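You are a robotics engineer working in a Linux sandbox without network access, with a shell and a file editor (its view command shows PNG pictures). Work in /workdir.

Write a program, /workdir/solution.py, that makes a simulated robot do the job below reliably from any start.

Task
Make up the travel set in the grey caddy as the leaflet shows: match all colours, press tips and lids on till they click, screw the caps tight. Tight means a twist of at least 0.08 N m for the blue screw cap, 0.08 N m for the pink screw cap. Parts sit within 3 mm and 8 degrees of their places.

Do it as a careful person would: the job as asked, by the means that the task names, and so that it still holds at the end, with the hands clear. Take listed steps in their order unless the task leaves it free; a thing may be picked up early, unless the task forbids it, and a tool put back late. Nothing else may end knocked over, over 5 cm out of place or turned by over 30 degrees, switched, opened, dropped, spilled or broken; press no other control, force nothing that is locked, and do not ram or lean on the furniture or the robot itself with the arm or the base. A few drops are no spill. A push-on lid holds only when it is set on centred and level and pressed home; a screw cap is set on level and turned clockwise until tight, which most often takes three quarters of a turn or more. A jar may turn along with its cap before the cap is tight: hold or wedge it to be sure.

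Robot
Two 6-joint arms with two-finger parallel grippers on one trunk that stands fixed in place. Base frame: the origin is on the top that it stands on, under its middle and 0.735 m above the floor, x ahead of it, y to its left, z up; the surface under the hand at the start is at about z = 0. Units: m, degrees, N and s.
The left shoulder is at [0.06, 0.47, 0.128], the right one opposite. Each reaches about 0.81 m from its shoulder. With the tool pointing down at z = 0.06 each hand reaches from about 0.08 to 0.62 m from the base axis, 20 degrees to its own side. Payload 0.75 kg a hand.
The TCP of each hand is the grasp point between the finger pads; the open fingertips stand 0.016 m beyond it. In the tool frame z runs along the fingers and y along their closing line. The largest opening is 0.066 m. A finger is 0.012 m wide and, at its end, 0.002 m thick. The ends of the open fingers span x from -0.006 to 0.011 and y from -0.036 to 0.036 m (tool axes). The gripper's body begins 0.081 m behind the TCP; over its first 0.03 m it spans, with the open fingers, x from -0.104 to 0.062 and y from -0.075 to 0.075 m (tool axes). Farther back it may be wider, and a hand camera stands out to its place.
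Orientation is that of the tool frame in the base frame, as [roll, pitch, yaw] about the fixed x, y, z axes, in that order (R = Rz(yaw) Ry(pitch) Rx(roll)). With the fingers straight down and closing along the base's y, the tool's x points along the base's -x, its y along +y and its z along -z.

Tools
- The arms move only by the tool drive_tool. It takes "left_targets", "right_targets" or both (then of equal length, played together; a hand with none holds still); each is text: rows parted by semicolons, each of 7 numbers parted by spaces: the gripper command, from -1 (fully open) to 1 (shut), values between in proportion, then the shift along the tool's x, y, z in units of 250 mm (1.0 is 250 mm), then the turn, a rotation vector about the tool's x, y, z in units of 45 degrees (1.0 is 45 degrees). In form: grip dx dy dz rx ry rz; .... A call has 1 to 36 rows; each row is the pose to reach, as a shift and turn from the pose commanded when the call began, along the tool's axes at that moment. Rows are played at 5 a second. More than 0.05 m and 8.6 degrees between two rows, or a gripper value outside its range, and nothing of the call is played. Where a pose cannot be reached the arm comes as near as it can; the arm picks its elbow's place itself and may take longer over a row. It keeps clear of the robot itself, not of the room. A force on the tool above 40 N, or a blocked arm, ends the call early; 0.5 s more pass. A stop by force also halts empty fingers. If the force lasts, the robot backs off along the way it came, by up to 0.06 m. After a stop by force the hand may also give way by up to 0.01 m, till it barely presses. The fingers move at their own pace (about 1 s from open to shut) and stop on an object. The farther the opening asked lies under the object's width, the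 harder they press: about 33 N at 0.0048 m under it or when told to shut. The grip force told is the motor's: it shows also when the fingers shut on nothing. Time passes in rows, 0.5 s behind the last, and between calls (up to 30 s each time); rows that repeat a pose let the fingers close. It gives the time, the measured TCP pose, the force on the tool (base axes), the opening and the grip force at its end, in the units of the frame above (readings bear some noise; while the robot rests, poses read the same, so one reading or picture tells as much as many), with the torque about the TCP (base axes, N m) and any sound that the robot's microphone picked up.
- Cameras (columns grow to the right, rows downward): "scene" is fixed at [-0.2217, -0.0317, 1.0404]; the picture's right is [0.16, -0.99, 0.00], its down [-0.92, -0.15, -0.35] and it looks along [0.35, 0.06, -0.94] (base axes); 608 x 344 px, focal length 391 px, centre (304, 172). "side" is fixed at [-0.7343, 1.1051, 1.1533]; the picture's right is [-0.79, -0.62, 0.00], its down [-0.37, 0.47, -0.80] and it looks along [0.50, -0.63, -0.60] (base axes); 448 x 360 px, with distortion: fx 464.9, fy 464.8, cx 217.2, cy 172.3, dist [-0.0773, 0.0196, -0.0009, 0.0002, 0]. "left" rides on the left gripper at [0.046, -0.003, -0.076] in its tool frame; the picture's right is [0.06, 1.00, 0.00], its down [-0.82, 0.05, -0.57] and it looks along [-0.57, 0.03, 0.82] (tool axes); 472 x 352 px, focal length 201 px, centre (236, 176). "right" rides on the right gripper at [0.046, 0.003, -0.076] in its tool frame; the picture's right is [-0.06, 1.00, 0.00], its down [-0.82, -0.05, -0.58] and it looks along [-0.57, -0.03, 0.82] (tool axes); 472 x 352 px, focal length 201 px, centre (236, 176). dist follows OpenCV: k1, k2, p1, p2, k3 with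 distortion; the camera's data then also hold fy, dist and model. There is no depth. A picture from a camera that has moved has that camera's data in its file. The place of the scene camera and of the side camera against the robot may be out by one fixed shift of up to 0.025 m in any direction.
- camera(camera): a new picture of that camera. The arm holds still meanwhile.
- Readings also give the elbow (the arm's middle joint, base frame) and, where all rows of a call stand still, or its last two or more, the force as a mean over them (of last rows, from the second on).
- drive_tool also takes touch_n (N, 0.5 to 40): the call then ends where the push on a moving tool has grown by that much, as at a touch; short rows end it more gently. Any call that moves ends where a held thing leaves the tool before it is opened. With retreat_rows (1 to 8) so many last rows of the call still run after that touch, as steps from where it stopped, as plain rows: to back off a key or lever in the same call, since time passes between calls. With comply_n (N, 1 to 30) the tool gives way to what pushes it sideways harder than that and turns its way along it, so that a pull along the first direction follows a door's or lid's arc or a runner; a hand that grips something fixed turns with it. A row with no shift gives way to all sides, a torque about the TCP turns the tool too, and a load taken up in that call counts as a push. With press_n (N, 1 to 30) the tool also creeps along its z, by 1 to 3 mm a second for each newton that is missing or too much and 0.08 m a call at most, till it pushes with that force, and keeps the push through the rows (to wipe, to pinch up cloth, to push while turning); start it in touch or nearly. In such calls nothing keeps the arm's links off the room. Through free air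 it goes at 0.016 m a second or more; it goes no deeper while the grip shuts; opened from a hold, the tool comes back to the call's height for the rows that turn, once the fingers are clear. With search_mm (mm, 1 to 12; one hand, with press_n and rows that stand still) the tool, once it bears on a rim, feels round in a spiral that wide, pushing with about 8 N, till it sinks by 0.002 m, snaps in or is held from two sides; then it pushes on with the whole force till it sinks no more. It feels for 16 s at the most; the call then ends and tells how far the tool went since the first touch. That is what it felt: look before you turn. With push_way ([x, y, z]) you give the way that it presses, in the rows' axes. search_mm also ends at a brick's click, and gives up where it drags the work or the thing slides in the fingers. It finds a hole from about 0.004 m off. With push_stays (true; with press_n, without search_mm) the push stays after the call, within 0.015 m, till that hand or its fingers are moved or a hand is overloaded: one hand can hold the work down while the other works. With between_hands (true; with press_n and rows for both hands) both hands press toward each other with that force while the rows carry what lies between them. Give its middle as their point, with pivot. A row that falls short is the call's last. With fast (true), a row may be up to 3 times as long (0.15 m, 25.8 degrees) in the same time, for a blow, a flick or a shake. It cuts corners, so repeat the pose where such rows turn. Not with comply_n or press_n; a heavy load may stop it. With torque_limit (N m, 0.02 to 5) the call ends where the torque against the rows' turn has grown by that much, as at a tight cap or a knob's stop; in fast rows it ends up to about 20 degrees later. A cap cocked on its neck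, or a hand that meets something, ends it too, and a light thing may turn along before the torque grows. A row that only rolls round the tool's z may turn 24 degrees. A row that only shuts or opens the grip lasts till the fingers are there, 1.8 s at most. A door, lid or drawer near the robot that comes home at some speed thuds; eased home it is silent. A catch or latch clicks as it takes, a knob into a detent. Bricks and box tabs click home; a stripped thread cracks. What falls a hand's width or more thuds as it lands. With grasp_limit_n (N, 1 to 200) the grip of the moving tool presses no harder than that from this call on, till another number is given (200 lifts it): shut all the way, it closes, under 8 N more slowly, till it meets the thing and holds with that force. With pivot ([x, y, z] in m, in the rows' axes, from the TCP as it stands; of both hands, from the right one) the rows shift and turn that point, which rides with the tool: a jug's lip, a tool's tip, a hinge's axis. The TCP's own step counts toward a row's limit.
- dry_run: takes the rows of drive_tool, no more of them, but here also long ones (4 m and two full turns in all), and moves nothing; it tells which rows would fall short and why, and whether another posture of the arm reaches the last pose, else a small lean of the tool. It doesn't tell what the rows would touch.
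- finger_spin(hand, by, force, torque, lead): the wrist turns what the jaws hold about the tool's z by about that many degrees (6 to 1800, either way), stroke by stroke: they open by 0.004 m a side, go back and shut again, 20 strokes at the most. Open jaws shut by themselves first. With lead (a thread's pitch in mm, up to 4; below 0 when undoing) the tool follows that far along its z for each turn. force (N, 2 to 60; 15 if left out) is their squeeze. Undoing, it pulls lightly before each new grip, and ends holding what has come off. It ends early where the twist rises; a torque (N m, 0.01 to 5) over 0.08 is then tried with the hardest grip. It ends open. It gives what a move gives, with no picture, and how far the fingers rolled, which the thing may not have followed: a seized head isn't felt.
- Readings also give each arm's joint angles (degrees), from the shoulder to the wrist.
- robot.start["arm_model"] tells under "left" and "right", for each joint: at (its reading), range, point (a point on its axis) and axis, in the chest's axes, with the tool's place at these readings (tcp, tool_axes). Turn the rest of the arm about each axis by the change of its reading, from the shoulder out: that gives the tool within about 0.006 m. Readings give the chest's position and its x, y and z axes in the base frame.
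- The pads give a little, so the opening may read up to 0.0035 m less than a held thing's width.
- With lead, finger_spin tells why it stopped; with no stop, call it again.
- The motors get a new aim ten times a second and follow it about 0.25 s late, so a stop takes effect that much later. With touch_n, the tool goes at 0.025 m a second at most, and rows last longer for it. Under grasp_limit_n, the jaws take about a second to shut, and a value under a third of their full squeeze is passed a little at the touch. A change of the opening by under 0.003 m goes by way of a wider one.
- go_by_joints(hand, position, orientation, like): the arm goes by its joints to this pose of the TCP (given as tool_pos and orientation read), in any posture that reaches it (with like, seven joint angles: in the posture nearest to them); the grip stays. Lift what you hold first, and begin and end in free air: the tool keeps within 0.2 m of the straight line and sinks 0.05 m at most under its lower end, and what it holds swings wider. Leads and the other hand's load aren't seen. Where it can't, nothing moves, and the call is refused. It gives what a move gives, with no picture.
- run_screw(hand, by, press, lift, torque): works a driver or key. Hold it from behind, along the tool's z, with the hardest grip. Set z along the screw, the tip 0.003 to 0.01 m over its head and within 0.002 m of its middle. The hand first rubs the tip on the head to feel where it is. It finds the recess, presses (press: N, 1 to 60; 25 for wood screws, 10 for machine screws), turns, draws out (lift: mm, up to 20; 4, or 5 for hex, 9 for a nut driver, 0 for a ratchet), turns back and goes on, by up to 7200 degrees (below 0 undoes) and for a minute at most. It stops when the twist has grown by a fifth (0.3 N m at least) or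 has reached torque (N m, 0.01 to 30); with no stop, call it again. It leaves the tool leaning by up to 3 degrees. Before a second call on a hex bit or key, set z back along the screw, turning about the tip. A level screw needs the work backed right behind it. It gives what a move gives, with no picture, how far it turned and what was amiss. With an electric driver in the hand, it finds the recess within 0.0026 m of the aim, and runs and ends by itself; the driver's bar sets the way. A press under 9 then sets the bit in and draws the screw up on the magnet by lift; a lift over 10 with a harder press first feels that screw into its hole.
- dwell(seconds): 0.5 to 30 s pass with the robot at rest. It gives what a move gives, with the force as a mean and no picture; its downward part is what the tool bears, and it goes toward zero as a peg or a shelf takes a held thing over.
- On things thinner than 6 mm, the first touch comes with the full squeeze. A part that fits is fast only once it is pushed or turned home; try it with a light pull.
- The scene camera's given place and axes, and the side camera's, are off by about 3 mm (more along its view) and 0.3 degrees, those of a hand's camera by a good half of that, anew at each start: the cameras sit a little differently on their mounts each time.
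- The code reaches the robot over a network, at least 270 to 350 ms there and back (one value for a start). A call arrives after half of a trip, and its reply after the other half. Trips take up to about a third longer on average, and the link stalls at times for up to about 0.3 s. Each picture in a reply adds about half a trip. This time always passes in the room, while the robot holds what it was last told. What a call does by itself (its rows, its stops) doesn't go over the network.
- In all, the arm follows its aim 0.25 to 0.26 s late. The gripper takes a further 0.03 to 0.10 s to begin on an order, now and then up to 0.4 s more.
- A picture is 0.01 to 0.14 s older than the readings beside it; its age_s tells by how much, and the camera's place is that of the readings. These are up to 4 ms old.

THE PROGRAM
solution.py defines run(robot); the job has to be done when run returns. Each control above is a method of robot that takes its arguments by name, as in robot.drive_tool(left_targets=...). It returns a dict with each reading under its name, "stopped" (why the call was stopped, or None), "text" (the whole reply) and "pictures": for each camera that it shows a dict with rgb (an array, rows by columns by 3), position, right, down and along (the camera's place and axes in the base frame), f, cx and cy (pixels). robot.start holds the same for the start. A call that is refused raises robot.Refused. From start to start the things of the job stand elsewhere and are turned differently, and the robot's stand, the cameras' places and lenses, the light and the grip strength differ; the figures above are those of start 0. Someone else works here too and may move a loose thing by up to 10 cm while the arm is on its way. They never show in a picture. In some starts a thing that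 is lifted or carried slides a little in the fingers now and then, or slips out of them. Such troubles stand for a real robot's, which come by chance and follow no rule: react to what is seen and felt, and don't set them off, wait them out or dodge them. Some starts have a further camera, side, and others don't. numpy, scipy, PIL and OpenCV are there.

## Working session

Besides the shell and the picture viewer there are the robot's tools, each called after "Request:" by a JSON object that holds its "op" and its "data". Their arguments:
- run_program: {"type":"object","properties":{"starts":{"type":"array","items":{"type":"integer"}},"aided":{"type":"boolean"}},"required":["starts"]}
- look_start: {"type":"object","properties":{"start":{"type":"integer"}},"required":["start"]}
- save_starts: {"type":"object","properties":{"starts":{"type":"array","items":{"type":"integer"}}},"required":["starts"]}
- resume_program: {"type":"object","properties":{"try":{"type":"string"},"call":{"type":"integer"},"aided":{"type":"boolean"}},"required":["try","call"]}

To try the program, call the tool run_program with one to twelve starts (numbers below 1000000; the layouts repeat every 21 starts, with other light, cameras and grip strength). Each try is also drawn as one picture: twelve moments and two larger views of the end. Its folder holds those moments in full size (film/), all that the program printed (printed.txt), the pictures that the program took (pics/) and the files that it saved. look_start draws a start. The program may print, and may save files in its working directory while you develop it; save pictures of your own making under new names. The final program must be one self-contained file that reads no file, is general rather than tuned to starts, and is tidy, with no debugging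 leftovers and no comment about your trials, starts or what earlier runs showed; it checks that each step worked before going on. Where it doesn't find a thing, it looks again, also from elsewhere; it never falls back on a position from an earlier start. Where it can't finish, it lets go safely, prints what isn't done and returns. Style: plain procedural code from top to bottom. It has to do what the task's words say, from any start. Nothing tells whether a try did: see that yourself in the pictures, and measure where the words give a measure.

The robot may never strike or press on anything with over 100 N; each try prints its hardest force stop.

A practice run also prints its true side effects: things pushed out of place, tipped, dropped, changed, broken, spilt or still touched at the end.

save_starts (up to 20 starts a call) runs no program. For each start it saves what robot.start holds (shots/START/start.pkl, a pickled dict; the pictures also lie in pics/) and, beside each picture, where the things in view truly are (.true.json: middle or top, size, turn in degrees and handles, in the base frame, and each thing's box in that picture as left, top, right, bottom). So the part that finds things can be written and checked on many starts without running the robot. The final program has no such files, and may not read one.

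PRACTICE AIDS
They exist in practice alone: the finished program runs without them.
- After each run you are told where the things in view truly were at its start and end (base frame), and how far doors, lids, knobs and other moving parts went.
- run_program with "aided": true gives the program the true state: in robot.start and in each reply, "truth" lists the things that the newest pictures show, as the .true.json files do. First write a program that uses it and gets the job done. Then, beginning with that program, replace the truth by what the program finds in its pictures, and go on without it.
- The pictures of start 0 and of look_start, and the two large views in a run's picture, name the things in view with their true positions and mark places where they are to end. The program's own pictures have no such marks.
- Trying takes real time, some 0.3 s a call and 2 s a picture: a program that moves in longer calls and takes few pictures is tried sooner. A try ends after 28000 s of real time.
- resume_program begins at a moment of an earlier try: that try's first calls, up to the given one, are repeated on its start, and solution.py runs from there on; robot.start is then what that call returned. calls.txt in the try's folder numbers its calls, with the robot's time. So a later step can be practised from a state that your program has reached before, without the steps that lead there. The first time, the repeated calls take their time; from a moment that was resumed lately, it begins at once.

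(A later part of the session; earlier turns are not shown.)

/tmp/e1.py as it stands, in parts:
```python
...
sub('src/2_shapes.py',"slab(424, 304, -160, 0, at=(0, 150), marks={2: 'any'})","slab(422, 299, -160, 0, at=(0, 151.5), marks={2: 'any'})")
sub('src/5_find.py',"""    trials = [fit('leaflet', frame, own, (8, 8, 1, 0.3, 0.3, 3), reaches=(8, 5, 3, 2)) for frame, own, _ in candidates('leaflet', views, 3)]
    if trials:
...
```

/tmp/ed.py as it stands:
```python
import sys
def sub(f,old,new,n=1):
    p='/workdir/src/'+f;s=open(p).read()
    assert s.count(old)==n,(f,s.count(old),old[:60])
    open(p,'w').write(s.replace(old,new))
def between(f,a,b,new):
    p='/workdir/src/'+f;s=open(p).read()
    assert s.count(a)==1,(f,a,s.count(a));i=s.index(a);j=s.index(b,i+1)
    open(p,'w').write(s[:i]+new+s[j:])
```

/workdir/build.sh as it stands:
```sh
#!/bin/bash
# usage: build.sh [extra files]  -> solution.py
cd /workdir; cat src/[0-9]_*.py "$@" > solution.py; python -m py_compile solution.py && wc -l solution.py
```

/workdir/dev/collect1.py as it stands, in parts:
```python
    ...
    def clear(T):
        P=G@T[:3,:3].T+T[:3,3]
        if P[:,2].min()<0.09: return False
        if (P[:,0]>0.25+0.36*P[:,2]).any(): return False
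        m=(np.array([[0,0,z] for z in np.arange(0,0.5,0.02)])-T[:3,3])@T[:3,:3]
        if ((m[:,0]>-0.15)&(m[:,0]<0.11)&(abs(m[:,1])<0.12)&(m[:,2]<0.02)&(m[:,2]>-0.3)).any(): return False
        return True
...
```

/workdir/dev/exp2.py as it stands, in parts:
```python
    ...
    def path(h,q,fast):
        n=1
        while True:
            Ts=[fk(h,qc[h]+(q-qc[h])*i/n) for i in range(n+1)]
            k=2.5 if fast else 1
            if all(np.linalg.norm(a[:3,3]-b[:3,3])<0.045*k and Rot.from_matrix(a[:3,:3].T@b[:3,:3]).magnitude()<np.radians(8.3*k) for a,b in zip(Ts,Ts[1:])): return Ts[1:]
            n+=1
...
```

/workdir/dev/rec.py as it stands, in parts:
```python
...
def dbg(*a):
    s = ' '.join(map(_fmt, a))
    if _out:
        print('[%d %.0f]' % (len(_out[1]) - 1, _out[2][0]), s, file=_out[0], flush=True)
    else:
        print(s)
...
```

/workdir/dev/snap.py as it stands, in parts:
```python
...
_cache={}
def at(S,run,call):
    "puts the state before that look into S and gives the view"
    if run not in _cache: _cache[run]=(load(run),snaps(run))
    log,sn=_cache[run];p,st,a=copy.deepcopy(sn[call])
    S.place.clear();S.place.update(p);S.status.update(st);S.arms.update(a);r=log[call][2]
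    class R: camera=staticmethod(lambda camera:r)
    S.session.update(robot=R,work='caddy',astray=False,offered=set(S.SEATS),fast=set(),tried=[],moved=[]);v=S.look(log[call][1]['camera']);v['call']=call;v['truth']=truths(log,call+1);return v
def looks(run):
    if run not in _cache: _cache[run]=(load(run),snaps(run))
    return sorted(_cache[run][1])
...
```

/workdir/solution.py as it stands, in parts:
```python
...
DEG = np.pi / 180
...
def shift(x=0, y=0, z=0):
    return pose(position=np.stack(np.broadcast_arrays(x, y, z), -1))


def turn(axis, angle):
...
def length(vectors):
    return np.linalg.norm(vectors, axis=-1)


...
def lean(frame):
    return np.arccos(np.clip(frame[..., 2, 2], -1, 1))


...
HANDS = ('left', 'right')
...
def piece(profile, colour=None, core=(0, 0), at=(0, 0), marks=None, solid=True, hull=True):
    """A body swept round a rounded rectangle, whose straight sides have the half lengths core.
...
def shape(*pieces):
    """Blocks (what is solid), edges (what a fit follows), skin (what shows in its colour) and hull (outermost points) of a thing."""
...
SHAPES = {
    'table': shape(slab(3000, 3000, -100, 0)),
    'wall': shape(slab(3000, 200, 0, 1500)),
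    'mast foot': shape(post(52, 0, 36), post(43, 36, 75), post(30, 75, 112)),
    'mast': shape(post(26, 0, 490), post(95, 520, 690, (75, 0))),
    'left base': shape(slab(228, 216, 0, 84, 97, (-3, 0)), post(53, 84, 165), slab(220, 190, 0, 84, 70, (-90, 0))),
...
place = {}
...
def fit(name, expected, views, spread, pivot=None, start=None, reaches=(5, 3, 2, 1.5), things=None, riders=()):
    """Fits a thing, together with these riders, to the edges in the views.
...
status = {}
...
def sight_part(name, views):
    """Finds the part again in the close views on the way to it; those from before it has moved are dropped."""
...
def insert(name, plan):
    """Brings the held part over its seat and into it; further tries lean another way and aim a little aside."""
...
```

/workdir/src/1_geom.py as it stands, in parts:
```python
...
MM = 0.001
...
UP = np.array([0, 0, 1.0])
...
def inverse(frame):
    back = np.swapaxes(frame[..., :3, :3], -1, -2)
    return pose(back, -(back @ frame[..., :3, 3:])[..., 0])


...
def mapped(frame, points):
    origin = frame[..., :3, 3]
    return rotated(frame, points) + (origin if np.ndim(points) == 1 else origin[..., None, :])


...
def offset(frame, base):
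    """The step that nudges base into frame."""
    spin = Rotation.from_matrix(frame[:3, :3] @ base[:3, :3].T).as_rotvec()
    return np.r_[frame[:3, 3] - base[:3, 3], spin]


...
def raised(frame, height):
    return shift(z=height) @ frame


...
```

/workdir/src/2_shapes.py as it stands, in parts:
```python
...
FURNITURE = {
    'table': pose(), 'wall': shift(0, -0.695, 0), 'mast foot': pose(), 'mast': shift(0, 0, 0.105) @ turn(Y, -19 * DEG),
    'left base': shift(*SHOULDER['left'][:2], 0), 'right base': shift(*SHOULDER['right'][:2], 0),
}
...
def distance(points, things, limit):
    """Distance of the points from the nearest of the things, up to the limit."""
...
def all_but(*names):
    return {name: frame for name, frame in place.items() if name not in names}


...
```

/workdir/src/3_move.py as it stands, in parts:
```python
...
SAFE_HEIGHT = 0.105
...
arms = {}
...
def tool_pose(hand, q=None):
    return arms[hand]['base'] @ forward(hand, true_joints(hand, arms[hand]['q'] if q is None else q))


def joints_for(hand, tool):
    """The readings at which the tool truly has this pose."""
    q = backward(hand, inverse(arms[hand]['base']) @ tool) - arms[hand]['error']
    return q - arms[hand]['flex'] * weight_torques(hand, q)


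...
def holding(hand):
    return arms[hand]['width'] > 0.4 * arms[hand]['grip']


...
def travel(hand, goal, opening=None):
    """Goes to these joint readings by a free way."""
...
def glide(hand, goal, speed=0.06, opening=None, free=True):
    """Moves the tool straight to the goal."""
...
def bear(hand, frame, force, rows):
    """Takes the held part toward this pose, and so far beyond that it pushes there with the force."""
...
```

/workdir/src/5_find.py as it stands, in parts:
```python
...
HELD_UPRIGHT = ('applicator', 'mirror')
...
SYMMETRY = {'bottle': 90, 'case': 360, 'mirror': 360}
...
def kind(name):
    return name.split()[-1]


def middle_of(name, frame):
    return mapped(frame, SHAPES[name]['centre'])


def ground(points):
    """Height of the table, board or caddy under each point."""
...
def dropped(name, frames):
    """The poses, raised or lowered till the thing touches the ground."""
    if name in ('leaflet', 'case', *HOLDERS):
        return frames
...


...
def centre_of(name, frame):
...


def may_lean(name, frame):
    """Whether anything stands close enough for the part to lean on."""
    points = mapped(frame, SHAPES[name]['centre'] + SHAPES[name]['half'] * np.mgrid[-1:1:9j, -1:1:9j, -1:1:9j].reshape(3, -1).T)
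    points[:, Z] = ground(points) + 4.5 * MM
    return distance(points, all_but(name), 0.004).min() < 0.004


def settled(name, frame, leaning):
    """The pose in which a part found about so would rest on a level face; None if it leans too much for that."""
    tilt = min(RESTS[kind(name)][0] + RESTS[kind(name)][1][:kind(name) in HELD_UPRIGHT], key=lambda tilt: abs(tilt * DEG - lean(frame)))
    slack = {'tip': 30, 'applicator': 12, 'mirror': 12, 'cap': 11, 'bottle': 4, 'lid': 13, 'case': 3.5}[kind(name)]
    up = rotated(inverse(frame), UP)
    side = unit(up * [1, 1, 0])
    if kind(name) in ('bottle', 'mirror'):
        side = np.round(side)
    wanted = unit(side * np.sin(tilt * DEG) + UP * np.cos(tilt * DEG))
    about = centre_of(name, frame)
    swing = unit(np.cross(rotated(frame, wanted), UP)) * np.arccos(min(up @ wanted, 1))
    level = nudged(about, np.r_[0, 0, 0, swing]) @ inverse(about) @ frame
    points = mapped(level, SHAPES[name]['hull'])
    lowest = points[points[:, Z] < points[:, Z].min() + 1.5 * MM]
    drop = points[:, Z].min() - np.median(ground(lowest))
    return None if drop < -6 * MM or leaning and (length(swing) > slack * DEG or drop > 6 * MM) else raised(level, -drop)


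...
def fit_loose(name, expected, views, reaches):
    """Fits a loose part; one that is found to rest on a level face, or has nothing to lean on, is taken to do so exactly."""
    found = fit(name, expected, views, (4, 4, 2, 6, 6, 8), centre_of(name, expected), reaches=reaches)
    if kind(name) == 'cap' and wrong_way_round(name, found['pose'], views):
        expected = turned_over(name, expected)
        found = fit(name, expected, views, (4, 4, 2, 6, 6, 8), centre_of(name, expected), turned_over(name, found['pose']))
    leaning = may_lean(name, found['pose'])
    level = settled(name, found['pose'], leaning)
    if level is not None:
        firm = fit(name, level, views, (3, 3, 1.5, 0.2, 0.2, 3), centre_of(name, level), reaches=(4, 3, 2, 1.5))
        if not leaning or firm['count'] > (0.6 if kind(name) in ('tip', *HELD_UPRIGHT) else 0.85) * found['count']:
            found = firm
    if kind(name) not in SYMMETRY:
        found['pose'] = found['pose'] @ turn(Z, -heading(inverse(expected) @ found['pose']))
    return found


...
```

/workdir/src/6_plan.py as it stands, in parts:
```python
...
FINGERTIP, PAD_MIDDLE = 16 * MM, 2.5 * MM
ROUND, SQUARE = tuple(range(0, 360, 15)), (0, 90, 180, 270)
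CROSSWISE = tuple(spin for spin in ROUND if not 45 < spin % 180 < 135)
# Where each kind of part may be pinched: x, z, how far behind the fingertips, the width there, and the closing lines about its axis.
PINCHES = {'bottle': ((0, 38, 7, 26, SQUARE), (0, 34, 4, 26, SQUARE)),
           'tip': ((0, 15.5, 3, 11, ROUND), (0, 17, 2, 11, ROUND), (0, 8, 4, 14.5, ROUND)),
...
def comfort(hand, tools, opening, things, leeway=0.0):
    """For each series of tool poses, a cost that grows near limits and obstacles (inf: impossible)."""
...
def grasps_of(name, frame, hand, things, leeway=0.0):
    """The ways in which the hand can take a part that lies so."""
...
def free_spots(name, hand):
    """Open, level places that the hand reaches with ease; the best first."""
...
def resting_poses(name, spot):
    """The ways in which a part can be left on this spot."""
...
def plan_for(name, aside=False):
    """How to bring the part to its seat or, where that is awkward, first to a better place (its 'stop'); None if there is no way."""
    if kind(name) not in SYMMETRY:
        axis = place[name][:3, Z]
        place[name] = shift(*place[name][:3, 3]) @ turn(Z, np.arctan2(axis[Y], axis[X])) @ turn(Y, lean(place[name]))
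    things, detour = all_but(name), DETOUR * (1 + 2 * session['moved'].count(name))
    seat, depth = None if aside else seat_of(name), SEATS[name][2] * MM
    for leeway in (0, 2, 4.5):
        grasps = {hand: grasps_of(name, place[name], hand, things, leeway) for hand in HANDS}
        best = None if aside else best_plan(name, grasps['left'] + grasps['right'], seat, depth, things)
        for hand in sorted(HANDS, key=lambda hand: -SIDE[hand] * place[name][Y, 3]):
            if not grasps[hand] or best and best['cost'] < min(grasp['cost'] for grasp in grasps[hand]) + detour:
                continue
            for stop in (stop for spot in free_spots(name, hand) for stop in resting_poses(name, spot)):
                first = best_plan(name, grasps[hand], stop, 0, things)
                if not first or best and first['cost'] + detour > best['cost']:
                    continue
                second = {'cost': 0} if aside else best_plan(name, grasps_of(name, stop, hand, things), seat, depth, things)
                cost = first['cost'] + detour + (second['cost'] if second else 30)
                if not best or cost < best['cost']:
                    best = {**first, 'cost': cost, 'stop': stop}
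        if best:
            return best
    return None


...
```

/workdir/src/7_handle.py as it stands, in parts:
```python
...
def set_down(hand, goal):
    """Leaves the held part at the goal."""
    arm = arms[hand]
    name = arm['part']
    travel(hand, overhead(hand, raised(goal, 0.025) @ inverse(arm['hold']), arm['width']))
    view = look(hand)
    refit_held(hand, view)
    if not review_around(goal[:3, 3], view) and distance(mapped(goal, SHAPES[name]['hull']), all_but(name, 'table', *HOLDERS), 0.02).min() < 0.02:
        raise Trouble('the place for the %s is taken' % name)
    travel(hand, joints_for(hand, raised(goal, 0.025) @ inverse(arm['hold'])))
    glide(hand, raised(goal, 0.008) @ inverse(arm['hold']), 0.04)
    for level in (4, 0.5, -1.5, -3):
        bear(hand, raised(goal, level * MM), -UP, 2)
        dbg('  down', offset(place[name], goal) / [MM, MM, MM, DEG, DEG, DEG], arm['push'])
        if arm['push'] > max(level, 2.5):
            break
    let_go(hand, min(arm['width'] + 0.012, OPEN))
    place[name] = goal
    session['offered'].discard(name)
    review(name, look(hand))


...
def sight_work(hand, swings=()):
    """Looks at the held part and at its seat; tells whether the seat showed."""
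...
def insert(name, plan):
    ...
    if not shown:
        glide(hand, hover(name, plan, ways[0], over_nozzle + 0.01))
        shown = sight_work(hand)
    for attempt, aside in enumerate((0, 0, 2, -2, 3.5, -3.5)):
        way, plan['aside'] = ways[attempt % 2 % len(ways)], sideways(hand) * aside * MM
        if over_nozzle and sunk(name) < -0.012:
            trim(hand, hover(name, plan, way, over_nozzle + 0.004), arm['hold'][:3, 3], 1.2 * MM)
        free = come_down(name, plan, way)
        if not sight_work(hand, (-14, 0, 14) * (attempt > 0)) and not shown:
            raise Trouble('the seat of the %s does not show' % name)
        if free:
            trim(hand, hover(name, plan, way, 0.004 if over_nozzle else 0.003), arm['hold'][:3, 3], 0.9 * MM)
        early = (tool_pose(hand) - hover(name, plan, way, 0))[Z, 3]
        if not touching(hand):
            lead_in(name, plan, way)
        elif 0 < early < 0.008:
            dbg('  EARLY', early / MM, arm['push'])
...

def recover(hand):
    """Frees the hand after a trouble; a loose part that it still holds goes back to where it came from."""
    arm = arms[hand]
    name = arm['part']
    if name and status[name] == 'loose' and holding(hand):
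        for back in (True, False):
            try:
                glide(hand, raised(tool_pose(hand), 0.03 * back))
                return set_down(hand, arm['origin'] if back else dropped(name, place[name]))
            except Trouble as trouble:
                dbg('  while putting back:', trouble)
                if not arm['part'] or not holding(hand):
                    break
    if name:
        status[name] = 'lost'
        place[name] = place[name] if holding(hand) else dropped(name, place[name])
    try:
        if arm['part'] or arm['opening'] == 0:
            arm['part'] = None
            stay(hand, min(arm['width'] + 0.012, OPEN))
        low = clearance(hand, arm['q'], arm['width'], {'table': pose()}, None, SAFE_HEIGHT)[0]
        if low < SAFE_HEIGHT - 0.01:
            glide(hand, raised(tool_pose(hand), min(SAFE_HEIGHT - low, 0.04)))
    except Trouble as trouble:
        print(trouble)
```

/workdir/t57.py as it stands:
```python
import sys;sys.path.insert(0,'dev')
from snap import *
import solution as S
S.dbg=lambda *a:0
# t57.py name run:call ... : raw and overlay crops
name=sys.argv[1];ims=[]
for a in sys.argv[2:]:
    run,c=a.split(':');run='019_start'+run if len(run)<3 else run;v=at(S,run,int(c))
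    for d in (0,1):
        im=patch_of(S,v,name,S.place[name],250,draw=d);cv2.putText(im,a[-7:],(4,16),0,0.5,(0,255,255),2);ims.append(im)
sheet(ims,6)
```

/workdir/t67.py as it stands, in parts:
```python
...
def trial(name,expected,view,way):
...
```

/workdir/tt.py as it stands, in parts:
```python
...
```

```bash
cd /workdir && sed -i "s#'src/#'#g" /tmp/e1.py && python /tmp/e1.py && cat > /tmp/e2.py <<'E'
import sys;sys.path.insert(0,'/tmp')
from ed import *
sub('6_plan.py',"ROUND, SQUARE = tuple(range(0, 360, 15)), (0, 90, 180, 270)","ROUND, SQUARE, DIAGONAL = tuple(range(0, 360, 15)), (0, 90, 180, 270), (45, 135, 225, 315)")
sub('6_plan.py',"(0, 34, 4, 26, SQUARE)),","(0, 34, 4, 26, SQUARE), (0, 34, 4, 32.5, DIAGONAL)),")
sub('6_plan.py',"""    for leeway in (0, 2, 4.5):
        grasps = {hand: grasps_of(name, place[name], hand, things, leeway) for hand in HANDS}
""","""    # A part that seems to lie a little above or under the ground is on it, so the fingers have that much room.
    frame = dropped(name, place[name])
    frame = frame if abs(frame - place[name])[Z, 3] < 0.0045 else place[name]
    for leeway in (0, 2, 4.5):
        grasps = {hand: grasps_of(name, frame, hand, things, leeway) for hand in HANDS}
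""")
sub('5_find.py',"""    leaning = may_lean(name, found['pose'])
""","""    leaning = may_lean(name, found['pose'])
    if leaning and kind(name) == 'lid':
        # A lid has much the same outline whichever way it leans.
        about = centre_of(name, found['pose'])
        tipped = about @ turn(Z, np.arange(0, 360, 60) * DEG) @ turn(X, 22 * DEG) @ shift(*-SHAPES[name]['centre'])
        trials = [fit(name, frame, views, (4, 4, 2, 6, 6, 8), about, reaches=(4, 3, 2, 1.5)) for frame in dropped(name, tipped)]
        found = max([found] + trials, key=lambda trial: trial['count'] * trial['share'])
""")
E
python /tmp/e2.py; ./build.sh dev/rec.py dev/aid.py; export OMP_NUM_THREADS=1 OPENBLAS_NUM_THREADS=1; cat t39.py | head -40; cat > t86.py <<'E'
import sys,glob,pickle,re;sys.path.insert(0,'dev')
from snap import *
import snap
import solution as S
from solution import *
S.dbg=lambda *a:0
np.set_printoptions(precision=1,suppress=True)
# replays the close looks at loose lids; compares tilt with the truth
for d in sorted(glob.glob(sys.argv[1])):
    run=d.split('/')[-1];L=looks(run)
    lines=[(int(m[1]),m[2],m[3],float(m[4])) for m in (re.match(r'\[(\d+) \d+\]   loose (\w+ lid) (\S+) .* tilt (\S+)',l) for l in open(d+'/dbg.txt')) if m]
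    groups=[]
    for c,n,sh,t in lines:
        if groups and c-groups[-1][-1][0]<7 and groups[-1][-1][1]==n: groups[-1].append((c,n,sh,t))
        else: groups.append([(c,n,sh,t)])
    for g in groups:
        n=g[0][1];views=[at(S,run,c) for c,*_ in g[::-1]][::-1]
        if not may_lean(n,place[n]): continue
        out=[]
        for k in range(len(views)):
            try: sight_part(n,views[:k+1])
            except Trouble: out.append('lost');status[n]='loose'
            out.append(round(lean(place[n])/DEG))
        t=[t for e in snap._cache[run][0][:g[0][0]+1] for t in e[2].get('truth') or [] if t['name'].startswith(n.split()[0]) and t['name'].endswith('lid')][-1]
        print(run,g[0][0],n,'true',t.get('tilt',0),'old',[round(x[3]) for x in g],'new',out,'axis',place[n][:3,2],flush=True)
    snap._cache.clear()
E
python t86.py 'runs/023_*' & python t86.py 'runs/02[12]_*' > /tmp/o2; wait; cat /tmp/o2
```

```text
2353 solution.py
from t37 import *
import solution as S,os
np.set_printoptions(precision=1)
if not os.environ.get('V'): S.dbg=lambda *a:0
for k in map(int,sys.argv[1:]):
    run=RUNS[k];log,V=calibrated(S,run);V=V[:14];tr=truths(log,V[13]['call']+1);d=S.place['caddy'][:2,3]-tr['caddy']['centre'][:2]
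    t0=time.time();S.locate_fixtures(V);t1=time.time();out=[]
    for n in('leaflet','left board','right board','mirror','applicator'):
        t=tr[n];T=S.place[n];F=T@S.inverse(S.LEAFLET_PANEL) if n=='leaflet' else T
        e=(F[:3,3]-np.r_[d+t['centre'][:2],t['foot_top_z'][0]])*1000;y=(S.heading(F)/S.DEG-t['yaw']+180)%360-180
        if n=='applicator':y=0
        if np.abs(e).max()>8 or abs(y)>2.5 or os.environ.get('V'): out.append('   !! %s %s %.1f'%(n,e,y))
    for n in S.LOOSE:
        f=S.locate(n,V);t=tr.get(n)
        if not f: out.append('   !! %s none'%n);continue
        S.place[n]=T=f['pose'];s='%s views %d filled %.2f share %.2f count %.0f'%(n,f['views'],f['filled'],f['share'],f['count'])
        if not t: out.append('   ?? '+s+str(S.middle_of(n,T)));continue
        e=(S.middle_of(n,T)-np.r_[d,0]-t['centre'])*1000;tl=S.lean(T)/S.DEG;y=0
        if n=='case' or 'bottle' in n and tl<20: y=(S.heading(T)/S.DEG-t['yaw']+180)%360-180
        if 'bottle' in n: y=(y+45)%90-45
        bad=np.abs(e).max()>6.5 or abs(tl-t.get('tilt',0))>6 or abs(y)>6
        if bad or f['filled']<0.45 or f['share']<0.6 or os.environ.get('V'): out.append('   %s %s err %s tilt %.0f/%.0f yaw %.0f'%('!!' if bad else '  ',s,e,tl,t.get('tilt',0),y))
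    print(k,run,'%.1fs %.1fs'%(t1-t0,time.time()-t1));print('\n'.join(out))
    pickle.dump(dict(S.place),open('v/place_%d.pkl'%k,'wb'))
023_start10 449 green lid true 0 old [2, 0, 0] new [0, 0, 0] axis [ 0. -0.  1.]
023_start15 390 green lid true 0 old [0, 0, 0] new [0, 0, 0] axis [-0. -0.  1.]
023_start16 384 green lid true 22 old [22, 23, 23] new [22, 23, 23] axis [-0.  -0.4  0.9]
023_start16 415 white lid true 0 old [0, 0, 0] new [0, 0, 0] axis [-0.  0.  1.]
023_start17 487 white lid true 23 old [7, 19, 21] new [22, 22, 22] axis [ 0.  -0.4  0.9]
023_start17 564 white lid true 24 old [18, 18, 17] new [24, 24, 23] axis [-0.  -0.4  0.9]
023_start17 633 white lid true 25 old [29, 16, 15] new [29, 16, 23] axis [-0.  -0.4  0.9]
023_start19 456 white lid true 17 old [16, 16, 16] new [16, 16, 16] axis [-0.1  0.2  1. ]
021_start10 539 green lid true 0 old [0, 0, 0] new [0, 0, 0] axis [0. 0. 1.]
021_start6 491 white lid true 0 old [2, 2, 1] new [2, 2, 1] axis [-0.  0.  1.]
022_start1 438 white lid true 0 old [0, 0, 12] new [14, 13, 12] axis [-0.   0.2  1. ]
022_start1 463 white lid true 0 old [12, 14, 9] new [13, 14, 12] axis [0.1 0.2 1. ]
022_start12 433 white lid true 0 old [1, 0, 0] new [0, 0, 0] axis [ 0. -0.  1.]
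022_start9 398 green lid true 0 old [0, 0, 0] new [0, 0, 0] axis [-0. -0.  1.]
022_start9 425 white lid true 0 old [0, 0, 0] new [0, 0, 0] axis [-0.  0.  1.]
```

```bash
cd /workdir && export OMP_NUM_THREADS=1 OPENBLAS_NUM_THREADS=1; awk -F'[][ ]' '$2>=434 && $2<=475' runs/022_start1/dbg.txt | grep -v "trim\|host\|caddy" | cut -c1-200 | head -40;  python t57.py "white lid" 022_start1:436 022_start1:438 022_start1:440 022_start1:443 022_start1:463 022_start1:465 023_start17:633 023_start17:635 023_start19:456
```

```text
[434 647]   in seat green lid 0.83 44.72 free 36.93 [0.2 -0.2 -0.4 -4.4 -4.3 -0.6] [0.1 -0.3 -0.8 0.0 -0.1 -0.0]
[434 647] ==  white lid loose
[434 647] PLAN white lid cost=4.77 hand=right slant=-0.42 spin=0.79 opening=0.05 release=0.04 turn=5.24 (0 6.50 4 29) from [-4.6 -349.6 6.4] 0.09
[436 654]   review white lid 1.00 48.00 [-0.0 0.3 -0.2]
[438 655]   loose white lid 0.91 43.50 [0.1 -0.1 -0.4 0.1 -0.1 -0.0] tilt 0.00
[440 658]   loose white lid 0.86 82.50 [-0.0 0.0 0.3 0.0 0.0 -0.0] tilt 0.01
[445 663]   loose white lid 0.83 146.17 [0.0 -2.2 0.0 -11.7 -0.7 0.0] tilt 11.68
[446 665]   gripped 27.80
[446 665]   hold [3.1 0.0 2.5 0.1 11.7 -0.4]
[447 665]   held white lid 0.69 44.18 [0.1 0.1 0.0 0.0 -0.1 0.0]
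[448 668] TROUBLE white lid the white lid cannot go in as it is held
[451 671]   held white lid 0.59 37.46 [-0.6 0.3 0.0 -0.0 0.1 -0.0]
[454 676]   down [0.3 0.4 2.5 -0.2 -0.2 0.3] 1.50
[455 677]   down [0.3 0.6 -0.3 -0.2 -0.2 0.2] 5.40
[459 681]   review white lid 0.86 56.93 [0.3 1.2 -0.1]
[459 681] ==  white lid loose
[459 681] PLAN white lid cost=7.64 hand=right slant=-0.21 spin=0.00 opening=0.05 release=0.04 turn=3.93 (0 6.50 4 29) from [-4.3 -349.2 5.8] 11.32
[461 684]   review white lid 0.98 59.71 [0.3 -0.3 -0.5]
[463 686]   loose white lid 0.85 49.55 [0.1 -0.2 0.7 -1.1 -0.6 0.1] tilt 12.19
[465 687]   loose white lid 0.74 88.02 [0.0 -0.4 1.5 -1.9 -0.5 0.0] tilt 14.14
[469 692]   loose white lid 0.76 140.20 [-1.0 0.7 0.5 4.9 4.5 -1.0] tilt 9.46
[470 694]   gripped 28.10
[470 694]   hold [-1.0 0.0 -1.2 -0.0 -5.3 0.1]
[471 694]   held white lid 0.55 27.39 [0.4 0.1 -0.0 -0.0 -0.0 -0.0]
[474 701]   held white lid 0.41 19.50 [0.7 0.5 0.1 0.0 -0.0 0.0]
[474 701]   SLID 0.80 43.09 [-0.0 1.1 -4.9 0.1 0.0 0.0]
[474 701]   way [-0.1 -1.0 0.0] [0.1 1.0 -0.0]Traceback (most recent call last):
  File "/workdir/t57.py", line 8, in <module>
    run,c=a.split(':');run='019_start'+run if len(run)<3 else run;v=at(S,run,int(c))
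                                                                    ~~^^^^^^^^^^^^^^
  File "/workdir/dev/snap.py", line 29, in at
    log,sn=_cache[run];p,st,a=copy.deepcopy(sn[call])
                                            ~~^^^^^^
KeyError: 443
```

View /workdir/v/a.png

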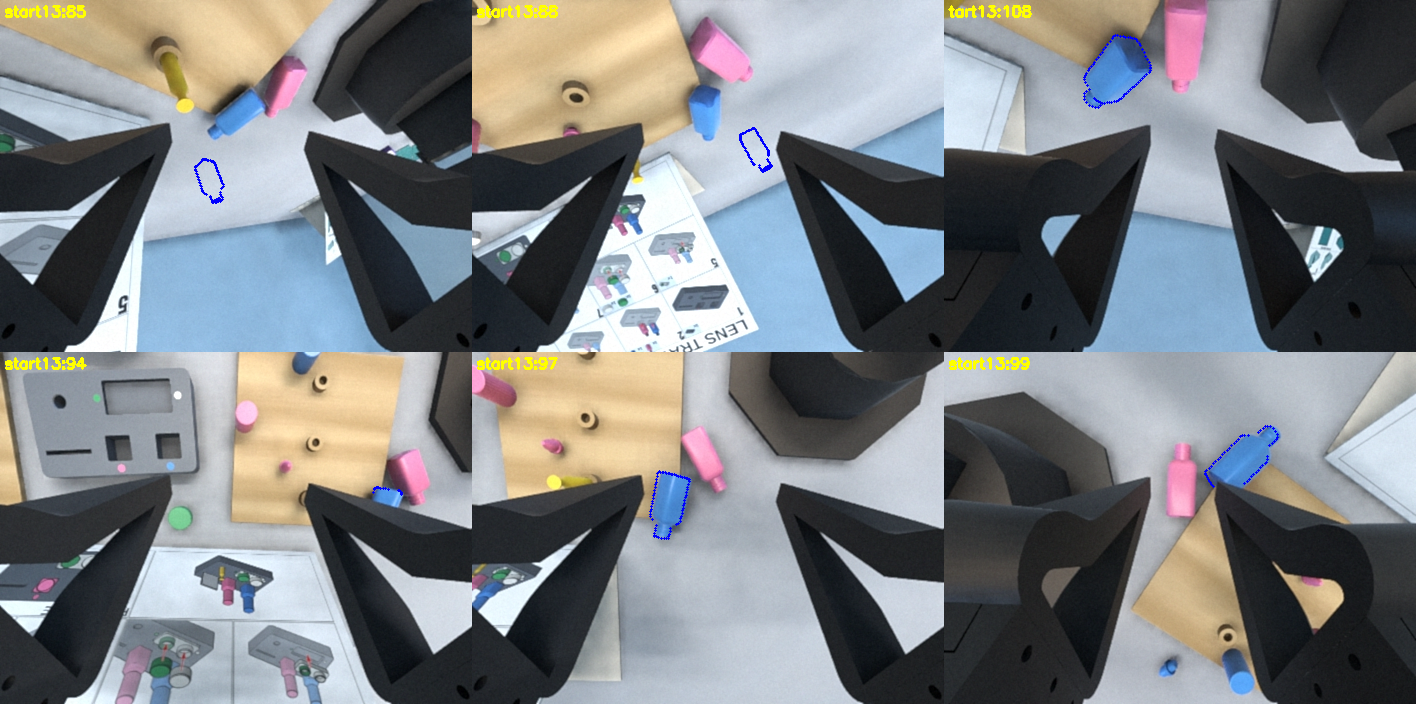

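```bash
cd /workdir && export OMP_NUM_THREADS=1 OPENBLAS_NUM_THREADS=1; python t57.py "white lid" 022_start1:436 022_start1:438 022_start1:440 022_start1:445 022_start1:463 022_start1:465 023_start17:633 023_start17:635 023_start19:456; cat t57.py
```

```text
import sys;sys.path.insert(0,'dev')
from snap import *
import solution as S
S.dbg=lambda *a:0
# t57.py name run:call ... : raw and overlay crops
name=sys.argv[1];ims=[]
for a in sys.argv[2:]:
    run,c=a.split(':');run='019_start'+run if len(run)<3 else run;v=at(S,run,int(c))
    for d in (0,1):
        im=patch_of(S,v,name,S.place[name],250,draw=d);cv2.putText(im,a[-7:],(4,16),0,0.5,(0,255,255),2);ims.append(im)
sheet(ims,6)
```

View /workdir/v/a.png

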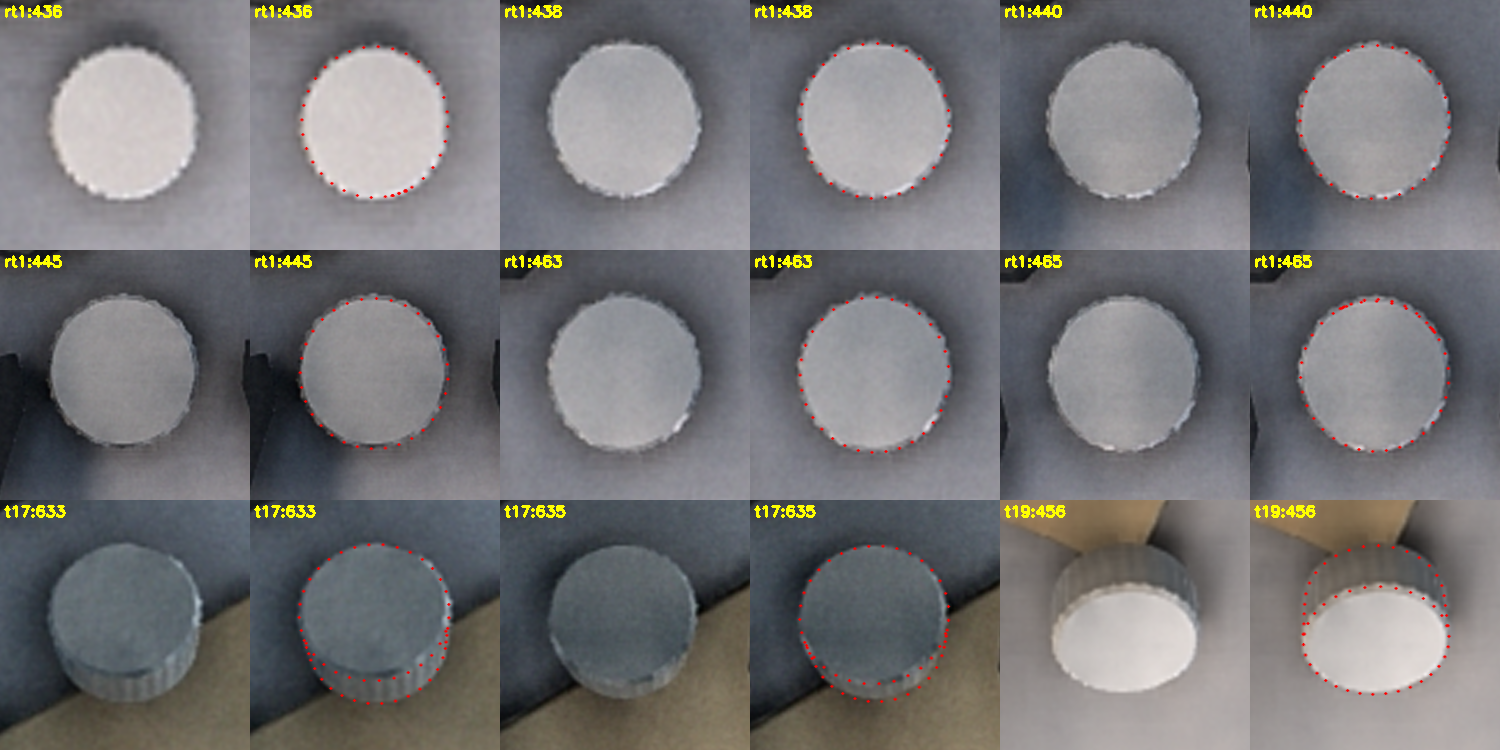

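```bash
cd /workdir && cat > /tmp/e3.py <<'E'
import sys;sys.path.insert(0,'/tmp')
from ed import *
between('5_find.py',"def may_lean(","def settled(",'''def may_lean(name, frame, flat=False):
    """Whether anything stands close enough for the part to lean on; a flat part needs something low under its higher side."""
    points = mapped(frame, SHAPES[name]['centre'] + SHAPES[name]['half'] * np.mgrid[-1:1:9j, -1:1:9j, -1:1:9j].reshape(3, -1).T)
    points = points[(points - middle_of(name, frame))[:, :2] @ frame[:2, Z] * frame[Z, Z] * flat <= 0]
    points[:, Z] = ground(points) + 4.5 * MM
    return distance(points, all_but(name, *(FURNITURE if flat else ())), 0.004).min() < 0.004


''')
sub('5_find.py',"""        found = max([found] + trials, key=lambda trial: trial['count'] * trial['share'])
""","""        trials = [trial for trial in trials if may_lean(name, trial['pose'], flat=True)]
        found = max([found] + trials, key=lambda trial: trial['count'] * trial['share'])
        leaning = may_lean(name, found['pose'], flat=True) and abs(np.sin(lean(found['pose']))) > np.sin(14 * DEG)
""")
E
python /tmp/e3.py; ./build.sh dev/rec.py dev/aid.py; export OMP_NUM_THREADS=1 OPENBLAS_NUM_THREADS=1;python t86.py 'runs/023_*' & python t86.py 'runs/02[12]_*' > /tmp/o2; wait; cat /tmp/o2
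```

```text
2356 solution.py
023_start10 449 green lid true 0 old [2, 0, 0] new [0, 0, 0] axis [ 0. -0.  1.]
023_start15 390 green lid true 0 old [0, 0, 0] new [0, 0, 0] axis [-0.  0.  1.]
023_start16 384 green lid true 22 old [22, 23, 23] new [22, 23, 23] axis [-0.  -0.4  0.9]
023_start16 415 white lid true 0 old [0, 0, 0] new [0, 0, 0] axis [-0.  0.  1.]
023_start17 487 white lid true 23 old [7, 19, 21] new [22, 22, 22] axis [ 0.  -0.4  0.9]
023_start17 564 white lid true 24 old [18, 18, 17] new [24, 24, 23] axis [-0.  -0.4  0.9]
023_start17 633 white lid true 25 old [29, 16, 15] new [29, 16, 23] axis [-0.  -0.4  0.9]
023_start19 456 white lid true 17 old [16, 16, 16] new [16, 16, 16] axis [-0.1  0.2  1. ]
021_start10 539 green lid true 0 old [0, 0, 0] new [0, 0, 0] axis [0. 0. 1.]
021_start6 491 white lid true 0 old [2, 2, 1] new [0, 'lost', 0, 'lost', 0] axis [ 0. -0.  1.]
022_start1 438 white lid true 0 old [0, 0, 12] new [0, 0, 0] axis [0. 0. 1.]
022_start1 463 white lid true 0 old [12, 14, 9] new [0, 0, 0] axis [ 0. -0.  1.]
022_start12 433 white lid true 0 old [1, 0, 0] new [0, 0, 0] axis [ 0. -0.  1.]
022_start9 398 green lid true 0 old [0, 0, 0] new [0, 0, 0] axis [-0. -0.  1.]
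022_start9 425 white lid true 0 old [0, 0, 0] new [0, 0, 0] axis [-0.  0.  1.]
```

```bash
cd /workdir && export OMP_NUM_THREADS=1 OPENBLAS_NUM_THREADS=1; awk -F'[][ ]' '$2>=486 && $2<=500' runs/021_start6/dbg.txt | grep -v "trim\|host\|caddy" | cut -c1-200 | head -12; python tt.py 021_start6 "white lid" 0 495; python t57.py "white lid" 021_start6:489 021_start6:491 021_start6:493
```

```text
[487 763]   in seat green lid 0.92 49.46 free 48.41 [-0.0 0.1 0.0 -1.5 -2.0 -0.1] [0.1 -0.3 -0.8 -0.0 -0.1 -0.0]
[487 763] ==  white lid loose
[487 763] PLAN white lid cost=1.71 hand=right slant=0.42 spin=4.97 opening=0.05 release=0.04 turn=-2.09 (0 6.50 4 29) from [138.5 -105.7 14.7] 0.68
[489 768]   review white lid 0.94 72.59 [-0.8 -0.2 0.4]
[489 768]   review mirror 1.00 4.44 [-0.2 -0.3 0.0]
[491 770]   loose white lid 0.86 65.92 [1.0 0.2 -1.7 -0.2 -1.3 0.0] tilt 2.04
[493 772]   loose white lid 0.82 134.95 [-0.1 -0.2 0.1 0.3 0.4 0.0] tilt 1.54
[495 774]   loose white lid 0.79 193.39 [-0.4 0.1 0.3 -0.0 0.2 -0.0] tilt 1.41
[496 776]   gripped 28.30
[496 776]   hold [0.5 0.0 -0.3 -0.0 0.6 -0.1]
[497 776]   held white lid 0.72 58.50 [-0.3 0.1 -0.0 -0.0 0.0 0.1]
[500 782]   held white lid 0.89 72.00 [-0.2 0.0 0.0 -0.0 -0.1 0.1]
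0 ([141, -105, 14], 31, 0, [0.008, 0.02])
495 ([142, -105, 14], 31, 0, [0.008, 0.02])
```

View /workdir/v/a.png

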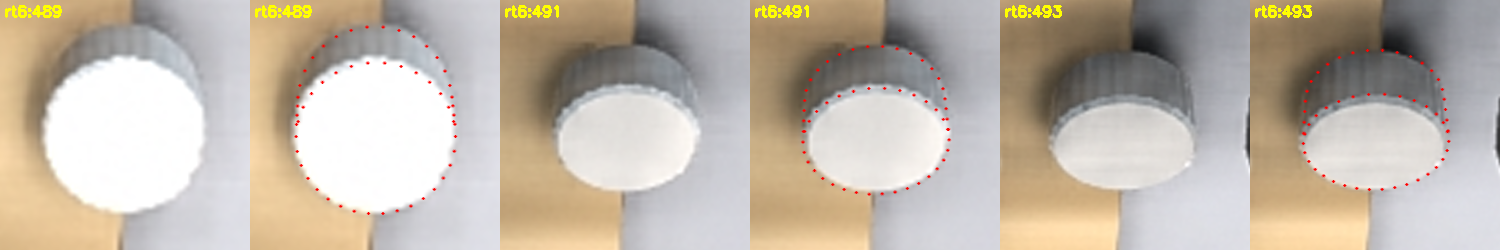

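```bash
cd /workdir && cat > /tmp/e4.py <<'E'
import sys;sys.path.insert(0,'/tmp')
from ed import *
sub('5_find.py',"    drop = points[:, Z].min() - np.median(ground(lowest))\n","    drop = min(points[:, Z].min() - np.percentile(ground(lowest), (25, 75), method='nearest'), key=abs)\n")
# leaving a part
between('7_handle.py',"def recover(hand):","    if name:\n        status[name] = 'lost'",'''def places_to_leave(hand):
    """Poses in which the held part can be left as it is held, the best first; one from a holder goes back there if it can."""
    arm = arms[hand]
    name = arm['part']
    turns = turn(Z, np.arange(0, 360, SYMMETRY.get(kind(name), 30)) * DEG)
    goals = np.concatenate([[arm['origin']], *(stop @ turns for spot in free_spots(name, hand) for stop in resting_poses(name, spot))])
    tools = goals @ inverse(arm['hold'])
    costs = comfort(hand, np.stack([tools, raised(tools, 0.05)], 1), arm['width'] + 0.01, all_but(name), 1)
    costs += (lean(tools @ turn(X, np.pi)) / (40 * DEG)) ** 2 + lean(goals) + 20 * lean(goals) * (name == 'case')
    costs[0] += -9 if name in HELD_UPRIGHT and lean(goals[0]) < 10 * DEG else 3
    return [goals[k] for k in np.argsort(costs)[:2] if np.isfinite(costs[k])]


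def recover(hand):
    """Frees the hand after a trouble; a loose part that it still holds is set down in a safe place."""
    arm = arms[hand]
    name = arm['part']
    if name and status[name] == 'loose' and holding(hand):
        for goal in places_to_leave(hand) + [dropped(name, place[name])]:
            try:
                glide(hand, raised(tool_pose(hand), 0.03 * (place[name][Z, 3] < SAFE_HEIGHT)))
                return set_down(hand, goal)
            except Trouble as trouble:
                dbg('  while putting back:', trouble)
                if not arm['part'] or not holding(hand):
                    break
''')
sub('7_handle.py',"""    travel(hand, joints_for(hand, raised(goal, 0.025) @ inverse(arm['hold'])))
    glide(hand, raised(goal, 0.008) @ inverse(arm['hold']), 0.04)
    for level in (4, 0.5, -1.5, -3):
        bear(hand, raised(goal, level * MM), -UP, 2)
        dbg('  down', offset(place[name], goal) / [MM, MM, MM, DEG, DEG, DEG], arm['push'])
        if arm['push'] > max(level, 2.5):
            break
""","""    travel(hand, joints_for(hand, raised(goal, 0.035) @ inverse(arm['hold'])))
    for level in (20, 8, 4, 0.5, -1.5, -3):
        if level > 4:
            glide(hand, raised(goal, level * MM) @ inverse(arm['hold']), 0.04)
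        else:
            bear(hand, raised(goal, level * MM), -UP, 2)
        dbg('  down', offset(place[name], goal) / [MM, MM, MM, DEG, DEG, DEG], arm['push'])
        if arm['push'] > np.clip(level, 2.5, 6):
            break
""")
sub('7_handle.py',"raised(goal, 0.025) @ inverse(arm['hold']), arm['width']))","raised(goal, 0.035) @ inverse(arm['hold']), arm['width']))")
sub('7_handle.py',"sight_work(hand, (-14, 0, 14) * (attempt > 0))","sight_work(hand, (-28, -14, 0, 14, 28) * (attempt > 0))")
E
python /tmp/e4.py; ./build.sh dev/rec.py dev/aid.py; export OMP_NUM_THREADS=1 OPENBLAS_NUM_THREADS=1;python t86.py 'runs/021_start6'; python -c "import numpy;print(numpy.__version__)"; grep -h "held \(white\|green\) lid" runs/02[123]*/dbg.txt | awk '{print $4,$6}' | sort | awk '{a[$1]=a[$1]" "$2} END{for(k in a)print k,a[k]}'
```

```text
2371 solution.py
021_start6 491 white lid true 0 old [2, 2, 1] new [0, 0, 0] axis [-0.  0.  1.]
2.3.5
white  0.22 0.33 0.34 0.37 0.39 0.41 0.41 0.41 0.44 0.44 0.44 0.46 0.49 0.50 0.50 0.50 0.51 0.53 0.54 0.55 0.55 0.55 0.56 0.56 0.56 0.57 0.57 0.58 0.59 0.59 0.59 0.60 0.60 0.61 0.61 0.62 0.62 0.62 0.64 0.65 0.65 0.66 0.66 0.66 0.66 0.67 0.68 0.68 0.69 0.69 0.69 0.69 0.69 0.70 0.70 0.71 0.72 0.72 0.72 0.72 0.72 0.72 0.73 0.73 0.73 0.75 0.75 0.75 0.75 0.77 0.77 0.78 0.78 0.79 0.79 0.79 0.80 0.81 0.81 0.81 0.81 0.81 0.85 0.87 0.87 0.89 0.90 0.92 0.94
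green  0.45 0.47 0.52 0.54 0.62 0.62 0.65 0.65 0.65 0.65 0.67 0.67 0.67 0.70 0.70 0.72 0.72 0.72 0.72 0.72 0.72 0.73 0.74 0.75 0.75 0.76 0.77 0.77 0.78 0.78 0.78 0.78 0.80 0.80 0.80 0.80 0.80 0.81 0.82 0.85 0.86 0.87 0.87 0.87 0.87 0.87 0.87 0.88 0.90 0.90 0.90 0.90 0.90 0.90 0.91 0.91 0.92 0.93 0.93 0.93 0.93 0.95 0.97 0.98 1.00 1.00
```

```bash
cd /workdir && export OMP_NUM_THREADS=1 OPENBLAS_NUM_THREADS=1; cat > t87.py <<'E'
import sys,glob,pickle,re,copy;sys.path.insert(0,'dev')
from snap import *
import snap
import solution as S
from solution import *
S.dbg=lambda *a:0
np.set_printoptions(precision=2,suppress=True)
col=sys.argv[1];n=col+' lid';data=[]
for d in sorted(glob.glob('runs/02[123]_*')):
    run=d.split('/')[-1]
    if run in('023_start17','022_start1'): continue
    cs=[int(m[1]) for m in (re.match(r'\[(\d+) \d+\]   held %s'%n,l) for l in open(d+'/dbg.txt')) if m][:3]
    for c in cs:
        v=at(S,run,c);data.append((v,dict(place)))
    snap._cache.clear()
def mk(R,r,h,H,mark):
    if col=='green': return shape(piece([(0,0),(R,0),(R,h),(r,H),(0,H)],'green',marks={3:mark} if mark else None))
    return shape(piece([(0,0),(R,0),(R,h),(r,H),(0,H)],'any',marks={3:mark} if mark else None),piece([(r,H),(0,H)],'white',hull=False))
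var={'old':SHAPES[n]}
for R,r,h,H,mark in [(14.5,13.5,10.6,11.5,'any'),(14.5,13.5,10.6,11.5,'white'),(14.5,13.5,10.6,11.5,None),(14.3,13.4,10.6,11.5,'any'),(14.7,13.6,10.6,11.5,'any'),(14.5,13.2,10.5,11.5,'any'),(14.5,13.8,10.8,11.5,'any'),(14.5,13.5,10.2,11.2,'any'),(14.5,13.5,11,12,'any')]:
    var[R,r,h,H,mark]=mk(R,r,h,H,mark)
for k,sh in var.items():
    SHAPES[n]=sh;res=[]
    for v,p in data:
        place.clear();place.update(p)
        f=fit(n,p[n],[v],(1.5,1.5,1.5,3,3,3),centre_of(n,p[n]),reaches=(4,3,2,1.5));res.append((f['share'],f['count'],length(f['move'][:3]),length(f['move'][3:])))
    print(col,k,np.mean(res,0),np.percentile(np.array(res)[:,0],10).round(2),flush=True)
E
python t87.py white & python t87.py green > /tmp/o2; wait; cat /tmp/o2
```

```text
white old [ 0.71 53.89  1.12  2.81] 0.59
white (14.5, 13.5, 10.6, 11.5, 'any') [ 0.77 79.85  2.05  2.72] 0.63
white (14.5, 13.5, 10.6, 11.5, 'white') [ 0.72 74.23  2.04  3.21] 0.58
white (14.5, 13.5, 10.6, 11.5, None) [ 0.8  45.72  1.31  2.7 ] 0.66
white (14.3, 13.4, 10.6, 11.5, 'any') [ 0.77 79.29  2.9   2.65] 0.63
white (14.7, 13.6, 10.6, 11.5, 'any') [ 0.77 79.96  1.3   2.81] 0.64
white (14.5, 13.2, 10.5, 11.5, 'any') [ 0.74 76.94  2.62  2.62] 0.6
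white (14.5, 13.8, 10.8, 11.5, 'any') [ 0.77 79.01  1.37  3.32] 0.66
white (14.5, 13.5, 10.2, 11.2, 'any') [ 0.78 79.47  2.45  2.88] 0.64
white (14.5, 13.5, 11, 12, 'any') [ 0.79 81.18  1.56  2.29] 0.62
green old [ 0.83 46.26  0.63  2.01] 0.72
green (14.5, 13.5, 10.6, 11.5, 'any') [ 0.77 80.36  1.89  1.6 ] 0.65
green (14.5, 13.5, 10.6, 11.5, 'white') [ 0.65 67.11  1.58  3.41] 0.55
green (14.5, 13.5, 10.6, 11.5, None) [ 0.82 46.06  1.21  2.17] 0.72
green (14.3, 13.4, 10.6, 11.5, 'any') [ 0.79 81.77  2.82  1.46] 0.66
green (14.7, 13.6, 10.6, 11.5, 'any') [ 0.76 78.62  1.05  1.77] 0.65
green (14.5, 13.2, 10.5, 11.5, 'any') [ 0.69 71.38  2.35  2.07] 0.58
green (14.5, 13.8, 10.8, 11.5, 'any') [ 0.8  82.86  1.16  2.21] 0.7
green (14.5, 13.5, 10.2, 11.2, 'any') [ 0.78 79.99  2.34  1.87] 0.66
green (14.5, 13.5, 11, 12, 'any') [ 0.78 80.69  1.35  1.54] 0.67
```

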